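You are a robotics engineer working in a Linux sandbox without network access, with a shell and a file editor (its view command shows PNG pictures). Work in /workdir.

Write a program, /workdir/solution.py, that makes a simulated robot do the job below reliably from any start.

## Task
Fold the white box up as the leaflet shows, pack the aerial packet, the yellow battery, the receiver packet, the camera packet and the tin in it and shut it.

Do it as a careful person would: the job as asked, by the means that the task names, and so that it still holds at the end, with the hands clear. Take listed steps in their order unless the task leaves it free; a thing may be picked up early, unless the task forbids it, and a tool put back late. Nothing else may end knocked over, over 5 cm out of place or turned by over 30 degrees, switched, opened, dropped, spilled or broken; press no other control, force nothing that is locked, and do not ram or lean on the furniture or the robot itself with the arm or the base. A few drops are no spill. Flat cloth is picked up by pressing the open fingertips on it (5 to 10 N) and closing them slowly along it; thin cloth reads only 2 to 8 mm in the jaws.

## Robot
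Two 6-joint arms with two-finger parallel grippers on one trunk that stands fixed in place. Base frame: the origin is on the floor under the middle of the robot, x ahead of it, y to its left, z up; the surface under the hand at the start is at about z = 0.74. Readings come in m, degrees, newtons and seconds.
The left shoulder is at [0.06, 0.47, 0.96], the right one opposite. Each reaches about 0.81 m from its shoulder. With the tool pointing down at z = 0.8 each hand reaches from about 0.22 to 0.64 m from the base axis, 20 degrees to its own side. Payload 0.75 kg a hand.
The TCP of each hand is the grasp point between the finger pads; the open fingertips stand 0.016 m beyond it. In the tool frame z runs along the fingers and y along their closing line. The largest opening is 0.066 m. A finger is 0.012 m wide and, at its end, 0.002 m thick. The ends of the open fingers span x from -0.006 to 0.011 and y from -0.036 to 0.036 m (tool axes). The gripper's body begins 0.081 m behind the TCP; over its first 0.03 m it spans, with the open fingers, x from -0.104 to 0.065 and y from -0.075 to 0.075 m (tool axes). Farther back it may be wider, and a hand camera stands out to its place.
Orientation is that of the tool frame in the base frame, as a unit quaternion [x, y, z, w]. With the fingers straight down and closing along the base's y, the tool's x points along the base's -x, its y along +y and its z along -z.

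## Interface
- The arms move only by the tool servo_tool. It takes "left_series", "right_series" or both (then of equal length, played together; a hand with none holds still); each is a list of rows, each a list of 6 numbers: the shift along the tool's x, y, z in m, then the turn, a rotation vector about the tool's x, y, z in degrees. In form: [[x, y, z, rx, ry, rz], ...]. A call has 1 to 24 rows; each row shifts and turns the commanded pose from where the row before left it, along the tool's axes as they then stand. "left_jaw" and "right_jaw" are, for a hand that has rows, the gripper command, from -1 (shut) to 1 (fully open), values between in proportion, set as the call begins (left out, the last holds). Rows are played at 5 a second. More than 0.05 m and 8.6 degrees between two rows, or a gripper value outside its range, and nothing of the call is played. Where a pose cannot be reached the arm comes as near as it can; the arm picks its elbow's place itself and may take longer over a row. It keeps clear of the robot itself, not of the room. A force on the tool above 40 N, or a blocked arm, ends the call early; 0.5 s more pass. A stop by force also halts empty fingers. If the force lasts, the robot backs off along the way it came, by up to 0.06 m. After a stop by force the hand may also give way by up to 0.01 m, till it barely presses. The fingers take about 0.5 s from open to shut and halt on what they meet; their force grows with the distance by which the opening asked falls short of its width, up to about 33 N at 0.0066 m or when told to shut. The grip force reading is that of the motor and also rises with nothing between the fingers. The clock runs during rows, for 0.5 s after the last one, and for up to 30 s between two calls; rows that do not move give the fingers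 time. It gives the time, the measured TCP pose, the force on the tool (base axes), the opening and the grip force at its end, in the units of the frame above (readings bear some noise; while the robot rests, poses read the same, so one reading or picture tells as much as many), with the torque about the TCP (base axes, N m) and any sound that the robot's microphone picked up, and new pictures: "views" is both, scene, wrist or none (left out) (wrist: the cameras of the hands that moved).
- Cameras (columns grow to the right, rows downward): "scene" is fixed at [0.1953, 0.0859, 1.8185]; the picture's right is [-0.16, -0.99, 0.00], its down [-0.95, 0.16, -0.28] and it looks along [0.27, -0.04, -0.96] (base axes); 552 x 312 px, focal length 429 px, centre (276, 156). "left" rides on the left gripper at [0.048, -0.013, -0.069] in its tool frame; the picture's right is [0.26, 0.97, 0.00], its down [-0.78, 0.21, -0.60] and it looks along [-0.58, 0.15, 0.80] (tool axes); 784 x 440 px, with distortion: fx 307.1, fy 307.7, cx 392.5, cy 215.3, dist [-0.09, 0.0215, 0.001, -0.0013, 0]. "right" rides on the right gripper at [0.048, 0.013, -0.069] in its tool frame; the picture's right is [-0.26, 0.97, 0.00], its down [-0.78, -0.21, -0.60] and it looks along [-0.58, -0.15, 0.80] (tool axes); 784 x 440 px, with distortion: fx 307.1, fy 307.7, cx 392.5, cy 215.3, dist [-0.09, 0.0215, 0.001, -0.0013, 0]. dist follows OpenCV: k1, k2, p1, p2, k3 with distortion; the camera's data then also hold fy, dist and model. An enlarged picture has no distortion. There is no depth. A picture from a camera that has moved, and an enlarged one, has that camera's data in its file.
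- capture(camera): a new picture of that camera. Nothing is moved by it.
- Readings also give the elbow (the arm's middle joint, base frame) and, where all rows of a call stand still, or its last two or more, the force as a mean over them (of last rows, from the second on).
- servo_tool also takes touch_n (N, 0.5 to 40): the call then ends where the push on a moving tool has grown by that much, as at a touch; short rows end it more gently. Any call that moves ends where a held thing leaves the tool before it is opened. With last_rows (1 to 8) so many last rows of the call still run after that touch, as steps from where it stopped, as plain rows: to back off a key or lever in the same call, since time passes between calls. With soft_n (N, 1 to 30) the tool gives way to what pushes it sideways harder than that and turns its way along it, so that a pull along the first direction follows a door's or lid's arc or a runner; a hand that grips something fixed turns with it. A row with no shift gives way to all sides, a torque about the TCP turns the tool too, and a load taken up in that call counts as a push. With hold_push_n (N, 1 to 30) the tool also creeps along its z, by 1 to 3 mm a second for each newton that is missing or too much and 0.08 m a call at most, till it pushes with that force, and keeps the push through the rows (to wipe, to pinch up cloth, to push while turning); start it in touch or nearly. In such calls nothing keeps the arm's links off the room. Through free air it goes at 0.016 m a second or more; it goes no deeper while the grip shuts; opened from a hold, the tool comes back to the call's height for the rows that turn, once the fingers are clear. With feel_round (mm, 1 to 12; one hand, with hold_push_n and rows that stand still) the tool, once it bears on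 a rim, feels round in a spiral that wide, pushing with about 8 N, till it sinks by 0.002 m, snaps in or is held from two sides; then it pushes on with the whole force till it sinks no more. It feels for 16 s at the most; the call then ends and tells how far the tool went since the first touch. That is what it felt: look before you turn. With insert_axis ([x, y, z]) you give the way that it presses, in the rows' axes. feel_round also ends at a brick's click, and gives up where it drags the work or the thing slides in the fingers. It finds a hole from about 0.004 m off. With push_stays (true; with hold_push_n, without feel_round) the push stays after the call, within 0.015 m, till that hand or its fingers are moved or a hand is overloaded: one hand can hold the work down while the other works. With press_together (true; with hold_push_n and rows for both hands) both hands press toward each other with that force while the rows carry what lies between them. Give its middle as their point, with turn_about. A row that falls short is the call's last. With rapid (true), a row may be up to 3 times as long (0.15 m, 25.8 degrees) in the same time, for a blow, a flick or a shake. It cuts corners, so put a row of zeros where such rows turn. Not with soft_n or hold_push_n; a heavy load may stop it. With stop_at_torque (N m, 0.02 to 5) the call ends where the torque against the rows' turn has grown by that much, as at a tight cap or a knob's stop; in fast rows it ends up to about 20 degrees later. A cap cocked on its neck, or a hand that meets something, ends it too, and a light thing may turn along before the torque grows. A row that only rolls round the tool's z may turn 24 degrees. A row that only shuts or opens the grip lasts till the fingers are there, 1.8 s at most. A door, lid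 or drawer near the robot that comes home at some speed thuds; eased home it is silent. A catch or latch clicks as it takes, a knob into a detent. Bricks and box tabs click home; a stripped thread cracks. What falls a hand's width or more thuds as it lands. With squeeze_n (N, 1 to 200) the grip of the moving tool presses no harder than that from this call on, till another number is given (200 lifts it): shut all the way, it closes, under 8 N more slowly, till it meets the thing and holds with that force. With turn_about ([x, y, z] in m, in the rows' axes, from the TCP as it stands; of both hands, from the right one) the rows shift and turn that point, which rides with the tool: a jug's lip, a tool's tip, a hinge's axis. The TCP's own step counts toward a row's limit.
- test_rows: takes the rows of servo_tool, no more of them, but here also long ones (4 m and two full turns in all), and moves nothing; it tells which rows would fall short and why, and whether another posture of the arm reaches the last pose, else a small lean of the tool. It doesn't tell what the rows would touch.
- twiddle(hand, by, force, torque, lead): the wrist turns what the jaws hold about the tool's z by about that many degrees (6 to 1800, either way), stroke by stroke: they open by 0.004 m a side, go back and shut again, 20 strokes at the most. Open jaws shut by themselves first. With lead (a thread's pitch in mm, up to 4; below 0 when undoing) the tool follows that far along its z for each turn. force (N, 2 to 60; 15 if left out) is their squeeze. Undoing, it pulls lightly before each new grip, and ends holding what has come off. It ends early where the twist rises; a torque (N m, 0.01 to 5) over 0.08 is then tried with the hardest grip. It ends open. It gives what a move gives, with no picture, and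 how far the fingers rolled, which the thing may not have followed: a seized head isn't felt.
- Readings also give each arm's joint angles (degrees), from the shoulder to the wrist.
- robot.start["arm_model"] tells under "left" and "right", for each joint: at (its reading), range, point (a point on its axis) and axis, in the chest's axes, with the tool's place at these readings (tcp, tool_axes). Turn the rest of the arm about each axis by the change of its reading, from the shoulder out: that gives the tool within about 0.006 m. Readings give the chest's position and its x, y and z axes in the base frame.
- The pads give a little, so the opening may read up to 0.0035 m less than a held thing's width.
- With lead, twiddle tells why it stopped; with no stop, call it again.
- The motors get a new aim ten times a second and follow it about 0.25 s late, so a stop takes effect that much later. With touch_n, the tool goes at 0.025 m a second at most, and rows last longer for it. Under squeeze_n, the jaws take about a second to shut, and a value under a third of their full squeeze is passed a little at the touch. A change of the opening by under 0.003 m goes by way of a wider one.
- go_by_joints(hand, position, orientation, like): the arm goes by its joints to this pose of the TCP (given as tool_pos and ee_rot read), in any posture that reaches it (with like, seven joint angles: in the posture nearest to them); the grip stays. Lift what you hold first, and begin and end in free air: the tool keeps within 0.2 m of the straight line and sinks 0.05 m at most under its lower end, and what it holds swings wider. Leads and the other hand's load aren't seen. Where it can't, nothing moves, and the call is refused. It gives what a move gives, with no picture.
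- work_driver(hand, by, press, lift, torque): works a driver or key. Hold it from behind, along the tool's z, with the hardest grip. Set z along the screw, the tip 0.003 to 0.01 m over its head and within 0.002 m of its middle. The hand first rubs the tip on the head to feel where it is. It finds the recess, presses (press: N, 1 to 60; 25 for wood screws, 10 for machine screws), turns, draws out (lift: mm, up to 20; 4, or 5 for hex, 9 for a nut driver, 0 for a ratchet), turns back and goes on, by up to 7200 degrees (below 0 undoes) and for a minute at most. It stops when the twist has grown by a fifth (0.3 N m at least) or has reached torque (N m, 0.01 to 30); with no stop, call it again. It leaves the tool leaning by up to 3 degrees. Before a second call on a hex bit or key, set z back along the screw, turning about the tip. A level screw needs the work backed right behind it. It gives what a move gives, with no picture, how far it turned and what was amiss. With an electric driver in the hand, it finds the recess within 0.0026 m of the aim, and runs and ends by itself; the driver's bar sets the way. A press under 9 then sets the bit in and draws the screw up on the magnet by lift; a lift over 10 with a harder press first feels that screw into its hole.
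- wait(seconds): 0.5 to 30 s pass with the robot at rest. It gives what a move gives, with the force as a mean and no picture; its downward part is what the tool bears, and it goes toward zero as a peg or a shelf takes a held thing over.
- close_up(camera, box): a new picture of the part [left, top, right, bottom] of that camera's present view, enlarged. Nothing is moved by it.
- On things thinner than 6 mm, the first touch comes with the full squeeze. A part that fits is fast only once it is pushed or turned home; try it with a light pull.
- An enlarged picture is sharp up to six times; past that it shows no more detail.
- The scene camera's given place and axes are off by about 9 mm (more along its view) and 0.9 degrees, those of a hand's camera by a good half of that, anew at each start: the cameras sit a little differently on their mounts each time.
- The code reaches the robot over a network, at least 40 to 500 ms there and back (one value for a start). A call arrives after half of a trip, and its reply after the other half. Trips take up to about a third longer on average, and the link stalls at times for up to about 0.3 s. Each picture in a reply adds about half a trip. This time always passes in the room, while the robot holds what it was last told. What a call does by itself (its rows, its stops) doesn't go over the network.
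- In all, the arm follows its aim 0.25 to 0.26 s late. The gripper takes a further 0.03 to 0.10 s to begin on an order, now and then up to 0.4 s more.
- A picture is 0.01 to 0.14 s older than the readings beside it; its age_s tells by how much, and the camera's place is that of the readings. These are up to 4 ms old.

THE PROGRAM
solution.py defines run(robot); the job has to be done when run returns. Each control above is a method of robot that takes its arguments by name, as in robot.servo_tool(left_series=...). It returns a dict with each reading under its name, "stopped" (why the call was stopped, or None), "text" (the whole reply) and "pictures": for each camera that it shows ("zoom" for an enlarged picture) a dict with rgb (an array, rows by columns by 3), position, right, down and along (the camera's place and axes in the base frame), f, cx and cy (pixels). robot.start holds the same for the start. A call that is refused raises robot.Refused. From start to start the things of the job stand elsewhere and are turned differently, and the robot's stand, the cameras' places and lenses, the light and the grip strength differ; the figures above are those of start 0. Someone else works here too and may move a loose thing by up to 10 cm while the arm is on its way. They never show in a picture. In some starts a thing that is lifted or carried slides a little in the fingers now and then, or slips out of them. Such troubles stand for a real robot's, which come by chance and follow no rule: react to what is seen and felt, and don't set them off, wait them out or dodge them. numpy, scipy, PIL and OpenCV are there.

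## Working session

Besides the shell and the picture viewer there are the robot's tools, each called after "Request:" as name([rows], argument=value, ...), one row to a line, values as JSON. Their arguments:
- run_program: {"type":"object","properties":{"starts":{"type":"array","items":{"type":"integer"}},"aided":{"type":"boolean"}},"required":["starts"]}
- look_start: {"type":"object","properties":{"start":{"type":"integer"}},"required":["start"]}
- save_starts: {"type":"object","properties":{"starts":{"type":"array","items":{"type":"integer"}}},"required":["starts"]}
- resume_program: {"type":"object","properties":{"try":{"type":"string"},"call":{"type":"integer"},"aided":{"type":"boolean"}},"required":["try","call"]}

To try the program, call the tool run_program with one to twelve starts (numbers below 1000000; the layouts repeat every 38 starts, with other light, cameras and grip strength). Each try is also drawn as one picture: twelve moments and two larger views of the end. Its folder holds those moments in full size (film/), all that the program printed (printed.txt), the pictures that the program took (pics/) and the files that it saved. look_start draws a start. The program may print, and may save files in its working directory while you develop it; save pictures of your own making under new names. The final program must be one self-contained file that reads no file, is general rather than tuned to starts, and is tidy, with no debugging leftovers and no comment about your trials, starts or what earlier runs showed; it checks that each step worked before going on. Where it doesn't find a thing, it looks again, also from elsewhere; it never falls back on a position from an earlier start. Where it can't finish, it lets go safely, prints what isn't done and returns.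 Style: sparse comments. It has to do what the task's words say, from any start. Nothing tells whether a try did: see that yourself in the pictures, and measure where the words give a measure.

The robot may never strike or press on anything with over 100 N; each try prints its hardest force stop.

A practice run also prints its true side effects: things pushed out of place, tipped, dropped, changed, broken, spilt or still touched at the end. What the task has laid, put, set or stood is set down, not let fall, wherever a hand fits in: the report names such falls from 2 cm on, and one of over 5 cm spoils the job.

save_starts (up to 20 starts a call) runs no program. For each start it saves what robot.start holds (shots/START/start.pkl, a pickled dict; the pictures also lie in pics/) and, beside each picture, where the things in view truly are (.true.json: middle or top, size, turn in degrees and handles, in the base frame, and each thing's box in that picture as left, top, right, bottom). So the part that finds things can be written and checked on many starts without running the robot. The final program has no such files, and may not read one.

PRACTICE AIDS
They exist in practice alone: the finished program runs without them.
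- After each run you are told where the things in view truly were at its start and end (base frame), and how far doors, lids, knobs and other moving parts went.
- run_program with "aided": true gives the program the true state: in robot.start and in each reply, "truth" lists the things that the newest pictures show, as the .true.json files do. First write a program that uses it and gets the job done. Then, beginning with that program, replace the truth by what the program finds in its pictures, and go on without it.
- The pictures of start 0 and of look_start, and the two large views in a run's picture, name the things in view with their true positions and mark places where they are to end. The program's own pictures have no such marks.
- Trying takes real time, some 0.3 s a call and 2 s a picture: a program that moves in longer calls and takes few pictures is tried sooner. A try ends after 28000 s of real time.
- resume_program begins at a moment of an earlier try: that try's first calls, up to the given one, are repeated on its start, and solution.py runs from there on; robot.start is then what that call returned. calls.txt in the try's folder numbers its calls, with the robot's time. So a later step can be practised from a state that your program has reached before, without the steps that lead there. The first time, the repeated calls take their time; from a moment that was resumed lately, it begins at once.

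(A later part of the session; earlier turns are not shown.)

```bash
cd /workdir && ls && wc -l *.py
```

```text
__pycache__
box.py
cal
cfg.py
ck
core.py
cs.py
dev.py
ed.py
extra.json
eye.py
fold.py
go.sh
hand.py
lg.sh
main.py
mk.sh
mock.py
mont.py
off.py
old
pack.py
pics
pr.sh
rl.py
runs
shots
solution.py
start0
t3.py
t4.py
t5.py
t6.py
t7.py
t8.py
v
    53 box.py
     1 cfg.py
   341 core.py
    27 cs.py
   136 dev.py
     4 ed.py
   500 eye.py
   358 fold.py
   334 hand.py
    90 main.py
   104 mock.py
    15 mont.py
    23 off.py
   261 pack.py
    17 rl.py
  2066 solution.py
    19 t3.py
    15 t4.py
    21 t5.py
     9 t6.py
    22 t7.py
    21 t8.py
  4437 total
```

```bash
cd /workdir && cat fold.py
```

```text
from hand import *

# ---------------------------------------------------------------- folding
# Creases spring back, so each one is bent well past its angle.

SIDES = {1: 'far', -1: 'near'}
ENDS = {1: 'back', -1: 'front'}


def ray(angle):
    return np.array([cos(angle), sin(angle)])


class Lever:
    """Turns a panel with the pad of an open hand on its edge. Places and forces are (outward, up) from the crease."""

    def __init__(self, bench, end, name, crease, length, along, tilt, lean=8):
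        self.bench, self.arm, self.name, self.length = bench, bench.arm(end), name, length
        self.crease, self.out = np.array([*crease, 0.0]), PANELS[name][2]
        self.along, self.tilt, self.lean = along, tilt, lean
        self.pivot, self.aimed, self.turned, self.push = np.array([-1.5, 0.5]), 0, 0, 0

    def tip(self):
        tip = self.bench.where(self.arm, -self.out) - self.crease
        return np.array([tip @ self.out, tip[2]])

    def force(self):
        force = self.bench.felt(self.arm)
        return np.array([force @ self.out, force[2]])

    def pose(self, place, load=(0, 0), lean=None):
        R = shovel(self.out, lean or self.lean, self.tilt, self.along)
        return self.bench.pose(self.crease + place[0] * self.out + place[1] * Z, R, -self.out, load=load[0] * self.out + load[1] * Z)

    def arc(self, angle, push, drive, radius=None, lean=None):
        return self.pose(self.pivot + (radius or self.length) * ray(angle), drive * ray(angle + 90) - push * ray(angle), lean)

    def go(self, path, brace=0, **options):
        self.bench.press({self.arm: path}, brace=brace * self.out, **{'step': 0.005, **options})

    def hover(self, outside, height):
        self.bench.travel(self.arm, self.pose((self.length + outside, 110)), OPEN)
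        self.go(self.pose((self.length + outside, height)), step=0.03, free=True)

    def meet(self, angle=0, outside=0):
        """Sets the pad against the edge, as low as the table allows."""
        u, z = (self.length + 4) * ray(angle)
        self.go([self.pose((u + outside, z + 8)), self.pose((u, z + 6))], step=0.012, free=True)
        height = z + 4
        for _ in range(8):
            self.go(self.pose((u, height)))
            above = self.tip()[1] - z
            if above < 0.8 or above < 2.5 and self.force()[1] > 8:
                break
            height -= np.clip(above, 1, 2)
        self.pivot[1] = np.clip(above, -1, 1.5)
        self.go(self.arc(angle, 8, -3), 4)
        self.aimed = angle + 1

    def pry(self, wanted, angle):
        """Lifts the edge by friction, pushing on it with the wanted force; False if it slipped."""
        self.push, self.turned = 8, 0
        for _ in range(20):
            self.go(self.arc(self.aimed, self.push, 1), min(0.5 * self.push, 8))
            arm = self.tip() - self.pivot
            radius = np.linalg.norm(arm)
            if radius < self.length - 7.5:
                return False
            self.turned, pushed = azimuth(arm), self.force() @ arm / radius
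            if self.turned > angle:
                return True
            self.push += np.clip(0.6 * (wanted - pushed), -3, 4)
            self.aimed += 4 * (pushed > wanted - 3 or self.turned > 3)
        return False

    def leave(self):
        u, z = self.tip()
        self.go([self.pose((u + 3, z + 2)), self.pose((self.length + 8, z + 2)), self.pose((self.length + 6, z + 14))],
                step=0.01, free=True)

    def swing(self, top, deep, lay):
        """Carries the panel on to its top angle, while the pad slides onto its face."""
        def pose(angle):
            radius = self.length - deep * np.clip((angle - 40) / 35, 0, 1)
            return self.arc(angle, self.push * np.clip((75 - angle) / 40, 0, 1), 1 + angle / 40, radius, lean(angle))

        def lean(angle):
            return np.interp(angle, [60, top], [self.lean, lay])

        self.go([pose(angle) for angle in np.linspace(self.aimed + 4, top, 18)], 4, step=0.008)
        return [self.pose((self.length - deep) * ray(angle) + [0, 3], lean=lean(angle)) for angle in np.arange(top - 15, 55, -15)]

    def fold(self, top, push, dwell=0, deep=12, lay=25):
        """A first pry gives the crease a slight set, so that for the second the pad gets below the edge."""
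        angles = self.bench.world.angles
        self.hover(5, 30 + self.length * sin(min(angles[self.name], 60)))
        for more in (0, 2, -2, 4, 0, -3, 2, 5):
            self.bench.look(self.arm, choices({self.name: angles[self.name] + np.arange(-8, 13, 2)}))
            angle = angles[self.name]
            if angle > 40:
                self.aimed, self.push = angle - 30, 0
                break
            self.meet(max(0, angle - 8))
            if self.pry(10 if angle > 2.5 else push + more, max(20, angle + 5)) and angle > 2.5:
                break
            angles[self.name] = max(angle, 0.55 * (self.turned - 13))
            self.leave()
        else:
            raise Trouble(f'the {self.name} did not lift')
        back = self.swing(top, deep, lay)
        if dwell:
            self.bench.rig.wait(dwell)
        angles[self.name] = max(min(angle, top), 0.6 * top - 3)
        self.go(back + [self.pose((0.6 * self.length, 75)), self.pose((30, 110))], step=0.012, free=True)


def hold_floor(bench, end, y, force=22):
    bench.hold(bench.arm(end), (0, y), pointing(-80 * end, 42), force)


def hold_lid(bench, point):
    bench.hold(bench.arm(-1), point, pointing(68, 42), 24)


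def fold_side(bench, s, top=140, dwell=20):
    bench.station(*((0, 153) if s > 0 else (153, 0)), (-70, 0))
    hold_floor(bench, 1, 22, 24)
    Lever(bench, -1, SIDES[s] + ' side', (101.5 * s, -30), 48.2, Y, 35 if s > 0 else 12).fold(top, 14 if s > 0 else 11, dwell)


def fold_ear(bench, s, end, gap):
    """One pad turns the ear in; then the other pinches it against the side, which the first one backs."""
    out, arm, name = s * X, bench.arm(end), f'{SIDES[s]} {ENDS[end]} ear'
    angles, tilt = bench.world.angles, 38 if s > 0 else 20

    def outer(x, y, z=14):
        return bench.pose([s * x, end * y, z], shovel(out, 6, tilt, -end * Y), -out)

    def inner(x, y, width=54, z=16):
        return bench.pose([s * x, end * y, z], shovel(out, 0, tilt, -end * Y), out, width)

    bench.station(*((0, 132) if s > 0 else (128, 0)), (40 * end, 170 * end))
    hold_floor(bench, -end, -55 * end, 18)
    if angles[name] < 50:
        bench.travel(arm, outer(122, 120, 100), OPEN)
        bench.move({arm: outer(122, 120, 70)})
        bench.look(arm)
        bench.move({arm: outer(122, 120)}, step=0.02)
        bench.press({arm: [outer(*p) for p in ((100, 122), (80, 115), (66, 98), (61, 82))]}, step=0.01)
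        bench.move({arm: [outer(60, 95), outer(70, 125), outer(75, 150)]}, step=0.015)
        angles[name] = 55
    else:
        bench.travel(arm, inner(76, 145, z=100), OPEN)
        bench.look(arm)
    bench.move({arm: inner(76, 145)}, jaws={arm: 54}, step=0.02)
    bench.press({arm: [inner(76, 104), inner(68, 86), inner(67, 72)]}, step=0.01)
    for x, y, width in ((67, 62, 40), (75, 50, 28), (100 - gap, 50, gap), (74, 52, 28), (66, 62, 40)):
        bench.press({arm: inner(x, y, width)}, jaws={arm: width}, step=0.004, rest=2)
    angles[name] = 88
    bench.move({arm: [inner(66, 78, 40), inner(66, 98, 40), inner(66, 105, 40, 100)]}, step=0.015)


class Roll:
    """Rolls the front wall over its ears and pinches the tabs into their slots. Places are (inward, up) from its crease."""

    def __init__(self, bench):
        self.bench, self.arm, self.load = bench, bench.arm(-1), np.zeros(2)

    def pose(self, place, lean, width=2, load=(0, 0)):
        return self.bench.pose([0, place[0] - 81.7, place[1]], shovel(-Y, lean, 0, X), -Y, max(width, 2), [0, *load])

    def tip(self):
        return self.bench.where(self.arm, -Y)[1:] + [81.7, 0]

    def step(self, leading, backing, brace=5, most=10):
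        """Brings the two fingertips to their places, pushing by up to so many newtons."""
        lean, width = azimuth(leading - backing), min(OPEN, np.linalg.norm(leading - backing))
        for _ in range(3):
            self.bench.press({self.arm: self.pose(leading, lean, width, self.load)}, brace=-brace * Y, jaws={self.arm: width})
            miss = leading - self.tip()
            self.load = np.clip(self.load + [0.9, 0.6] * miss, -most, most)
            if (abs(miss) < [1.5, 4]).all() or np.linalg.norm(self.arm.force) > 24:
                return

    @staticmethod
    def fingers(front, rolled, radius):
        """The places of a fingertip on the inner wall, so far from the rim, and of one that backs the front wall."""
        up = 180 - front
        leading = [0, 1.5] + 47.9 * ray(up) + 6.9 * ray(up - min(90, 0.85 * rolled))
        leading += radius * ray(up - rolled) + 1.5 * ray(up - rolled + 90)
        return leading, [0, 1.5] + np.interp(rolled, [45, 90, 135, 150], [36, 33, 25, 20]) * ray(up) + 1.8 * ray(up + 90)

    def pinch(self, height, lean, width, down=0, squeeze=200):
        opening = 1000 * self.arm.width
        self.bench.press({self.arm: self.pose((opening - 1.5, height), lean, opening, (1, -down))},
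                         jaws={self.arm: width}, step=0.004, turn=3, rest=3, squeeze_n=squeeze)

    def latch(self):
        """Pinches and rocks the two walls, and strokes the inner one down with a light grip, till both tabs click."""
        rig, clicks = self.bench.rig, self.bench.rig.clicks
        for down in (8, 12, 15):
            for pinch in ((24, 0, 20), (20, 0, 0), (20, -8, 0), (20, 4, 0), (20, -8, 0), (20, 2, 0),
                          (20, 2, 0, 0, 7), (10, 2, 0, down, 7), (10, 2, 20)):
                self.pinch(*pinch)
                if rig.clicks > clicks + 1:
                    return True
        return False

    def edge_height(self):
        R, p = panel_frame('inner', self.bench.world.angles)
        return (R @ [0, -182.7, 0] + p)[2]

    def get_under(self):
        bench, arm, angles = self.bench, self.arm, self.bench.world.angles
        lever = Lever(bench, -1, 'front', (0, -81.7), 101, X, 0)
        lever.hover(5, 30 + self.edge_height())
        for more in (0, 2, -2, 4, None):
            bench.look(arm, choices({'front': [angles['front']], 'rim': range(0, 44, 3), 'inner': [0]}))
            if self.edge_height() > 9:
                break
            if more is None:
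                raise Trouble('the front wall did not lift')
            lever.meet(max(0, math.degrees(self.edge_height() / 101) - 2))
            lever.pry(13 + more, 35)
            angles['rim'] = max(angles['rim'], 0.7 * (lever.turned - 10))
            lever.leave()
        bench.move({arm: [self.pose((-125, 70), 30), self.pose((-125, 25), 45), self.pose((-118, 11), 45)]}, jaws={arm: 0}, step=0.02)
        bench.move({arm: self.pose((-108, 7), 45)}, step=0.004)
        bench.press({arm: [self.pose((-100, 5.5), 45)] + [self.pose(78 * ray(180 - angle) + [0, 1.5], 45) for angle in (5, 20, 35, 50)]},
                    step=0.01)

    def stand_up(self):
        """Raises the front wall: by the inner wall while that is straight enough, else from behind."""
        bench, angles = self.bench, self.bench.world.angles
        front, rolled = angles['front'], angles['rim'] + angles['inner']
        if front < 35:
            self.get_under()
            rolled = 36
        else:
            bench.travel(self.arm, self.pose((-70, 130), 30), 0 if rolled < 66 else OPEN)
            bench.move({self.arm: self.pose((-60, 70), 45) if rolled < 66 else self.pose((-40, 86), 70, OPEN)})
        angles.update(front=55, rim=45, inner=max(10, rolled - 45))
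        if rolled < 66:
            for leading in (76 * ray(180 - angle) + [0, 1.5] for angle in (65, 80, 92)):
                self.step(leading, leading - 56 * ray(45), 3)
        else:
            for angle, lean, width in ((front - 10, 70, 66), (65, 70, 66), (78, 70, 66), (84, 60, 58), (84, 50, 50)):
                backing = self.fingers(angle, 45, 0)[1]
                self.step(backing + width * ray(lean), backing)
        return rolled

    def run(self):
        bench, arm = self.bench, self.arm
        bench.station(0, 0)
        hold_floor(bench, 1, 45)
        begun = self.stand_up()
        # Pressed fully upright, the front wall would jam the ears before the rim has pushed them down.
        for front, rolled, radius in ((84, 36, 30), (85, 50, 28), (85, 65, 27), (83, 78, 27), (80, 90, 27), (84, 96, 28),
                                      (89, 103, 29), (90, 118, 31), (90, 135, 32), (90, 150, 33)):
            if rolled > min(begun - 12, 100):
                self.step(*self.fingers(front, rolled, radius), most=10 if rolled < 100 else 16)
            if rolled > 100 and np.linalg.norm(arm.force) > 35:
                raise Trouble('the inner wall is stuck')
        if self.latch():
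            bench.world.angles.update({'front': 90, 'rim': 80, 'inner': 100, 'near side': 89, 'far side': 89,
                                       'near front ear': 90, 'far front ear': 90})
        else:
            bench.world.angles.update(front=52, rim=40, inner=60)
        self.pinch(self.tip()[1], 0, 20)
        place = self.tip() + [5, 0]
        bench.press({arm: self.pose(place, 0, 32)}, jaws={arm: 32}, rest=3)
        bench.move({arm: self.pose(place + [0, 90], 0, 32)})


def fold_wing(bench, s, top=150, dwell=5):
    bench.station(*((0, 141) if s > 0 else (141, 0)), (205, 290))
    hold_lid(bench, (0, 200))
    Lever(bench, 1, SIDES[s] + ' wing', (97.1 * s, 245), 40.3, -Y, 35 if s > 0 else 12).fold(top, 15 if s > 0 else 13, dwell, deep=10)


def fold_flap(bench, top=100):
    """The flap keeps some spring: that is what holds the lid shut."""
    bench.station(0, 0)
    hold_lid(bench, (-14, 208))
    Lever(bench, 1, 'flap', (25, 282.6), 40.2, X, 5, 14).fold(top, 17, deep=10, lay=20)


class Lid:
    """Raises and shuts the lid. Places are (y, z) in the middle plane of the box."""

    def __init__(self, bench):
        self.bench, self.rear, self.front = bench, bench.arm(1), bench.arm(-1)

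    def behind(self, place, lean, width=0, load=(0, 0)):
        return self.bench.pose([0, *place], shovel(Y, lean, 0, X), -Y, width, [0, *load])

    def before(self, place, lean, width=0, load=(0, 0)):
        return self.bench.pose([0, *place], shovel(-Y, lean, 0, X), -Y, width, [0, *load])

    def lift(self):
        """The lid's crease is the weaker one, so the back wall needs a finger of its own, wedged under the lid's hinge."""
        bench, rear, angles = self.bench, self.rear, self.bench.world.angles
        bench.station(0, 0, ease=4)
        bench.hold(self.front, bench.free_spot(), pointing(-90, -20), 24)
        if angles['back'] + angles['lid'] < 20:
            lever = Lever(bench, 1, 'lid', (0, 129.6), 154.5, X, 0)
            lever.hover(36, 60 + 150 * sin(angles['lid']))
            bench.look(rear)
            lever.meet(max(0, angles['lid'] - 2), 30)
            if not lever.pry(10, 30):
                raise Trouble('the lid did not lift')
            lever.swing(70, 8, 15)
            angles['lid'] = 30
            lever.go([lever.pose(p, lean=12) for p in (146 * ray(55), 146 * ray(40), (165, 100), (175, 160))], step=0.02, free=True)
        else:
            bench.travel(rear, self.behind((340, 170), 20))
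        bench.move({rear: [self.behind((320, 120), 40), self.behind((290, 58), 62)]}, jaws={rear: 0}, step=0.02)
        bench.press({rear: [self.behind(*p) for p in (((245, 58), 62), ((215, 108), 65), ((168, 138), 65), ((140, 46), 62),
                                                      ((141, 30), 52), ((140, 6), 47), ((121, 7), 47))]}, step=0.015)
        for angle in (25, 45, 60):
            load = 4.5 * np.array([-sin(angle), 0.5 * cos(angle)])
            pose = self.behind(37 * ray(angle) + [81.6, 1.5], np.interp(angle, [10, 50], [47, 60]), load=load)
            bench.press({rear: pose}, brace=-0.6 * load[0] * Y)
        angles.update(back=27, lid=36)
        bench.move({rear: [self.behind((125, 18), 54), self.behind((150, 20), 54)]}, step=0.015)
        bench.let_go()

    def on_flap(self, lid, flap):
        hinge = np.array([80.6, 47.7]) + 153 * ray(90 + lid)
        return hinge + 26 * ray(90 + lid + flap) + 1.5 * ray(lid + flap)

    def shut(self):
        """The rear hand stands the back wall up and lays the lid over; a front fingertip tucks the flap in."""
        bench, rear, front = self.bench, self.rear, self.front
        bench.travel(front, self.before((-125, 110), 50), 0)
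        bench.move({front: [self.before((-105, 42), 50), self.before((-84, 42), 50)]}, step=0.02)
        if bench.where(rear)[2] > 60:
            bench.travel(rear, self.behind((330, 130), 40), 0)
            bench.move({rear: [self.behind((290, 58), 60), self.behind((220, 32), 60)]}, step=0.02)
        bench.move({rear: [self.behind((175, 30), 60), self.behind((185, 22), 72, OPEN)]}, jaws={rear: OPEN}, step=0.02)
        for place, lean, push in (((135, 18), 72, 0), ((120, 20), 73, 2), ((108, 24), 75, 4), ((96, 28), 77, 6), ((83, 31), 78, 6),
                                  ((83, 33), 55, 6), ((83, 34), 35, 6), ((87, 35), 35, 0)):
            bench.press({rear: self.behind(place, lean, OPEN, (-push, -2 * (lean < 50))),
                         front: self.before((-84, 42), 50, load=(0.8 * push, 0))}, turn=4)
        bench.move({front: [self.before((-125, 44), 50), self.before((-120, 130), 63, 36), self.before(self.on_flap(56, 52), 63, 36)]},
                   jaws={front: 36}, step=0.02)
        for place, push, lean in ((self.on_flap(69, 52), 0, 35), (self.on_flap(69, 72), 3, 35), (self.on_flap(70, 88), 6, 34),
                                  (self.on_flap(71, 97), 8, 33), ((-66, 70), 11, 32), ((-66, 62), 11, 28), ((-66, 55), 11, 24)):
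            bench.press({front: self.before(place, 63, 36, (push, -1 - 2 * (push > 10))),
                         rear: self.behind((85, 35), lean, OPEN, (-0.7 * push, -2))}, step=0.004, turn=4)
        bench.press({front: self.before((-74, 57), 63, 36), rear: self.behind((87, 34), 23, OPEN, (0, -4))}, step=0.004)
        bench.move({front: [self.before((-95, 70), 60, 36), self.before((-100, 110), 40)]}, step=0.015)
        bench.press({front: [self.before((-55, 95), 40), self.before((-55, 56), 40, load=(0, -4)), self.before((-55, 51), 40, load=(0, -10))]},
                    jaws={front: 0})
        bench.world.angles.update(back=88, lid=92, flap=88)
        bench.move({rear: [self.behind((95, 45), 19, OPEN), self.behind((100, 110), 19, OPEN)]}, step=0.015)
        bench.move({front: [self.before((-55, 58), 40), self.before((-55, 120), 40)]}, step=0.01)
        bench.park(rear)
```

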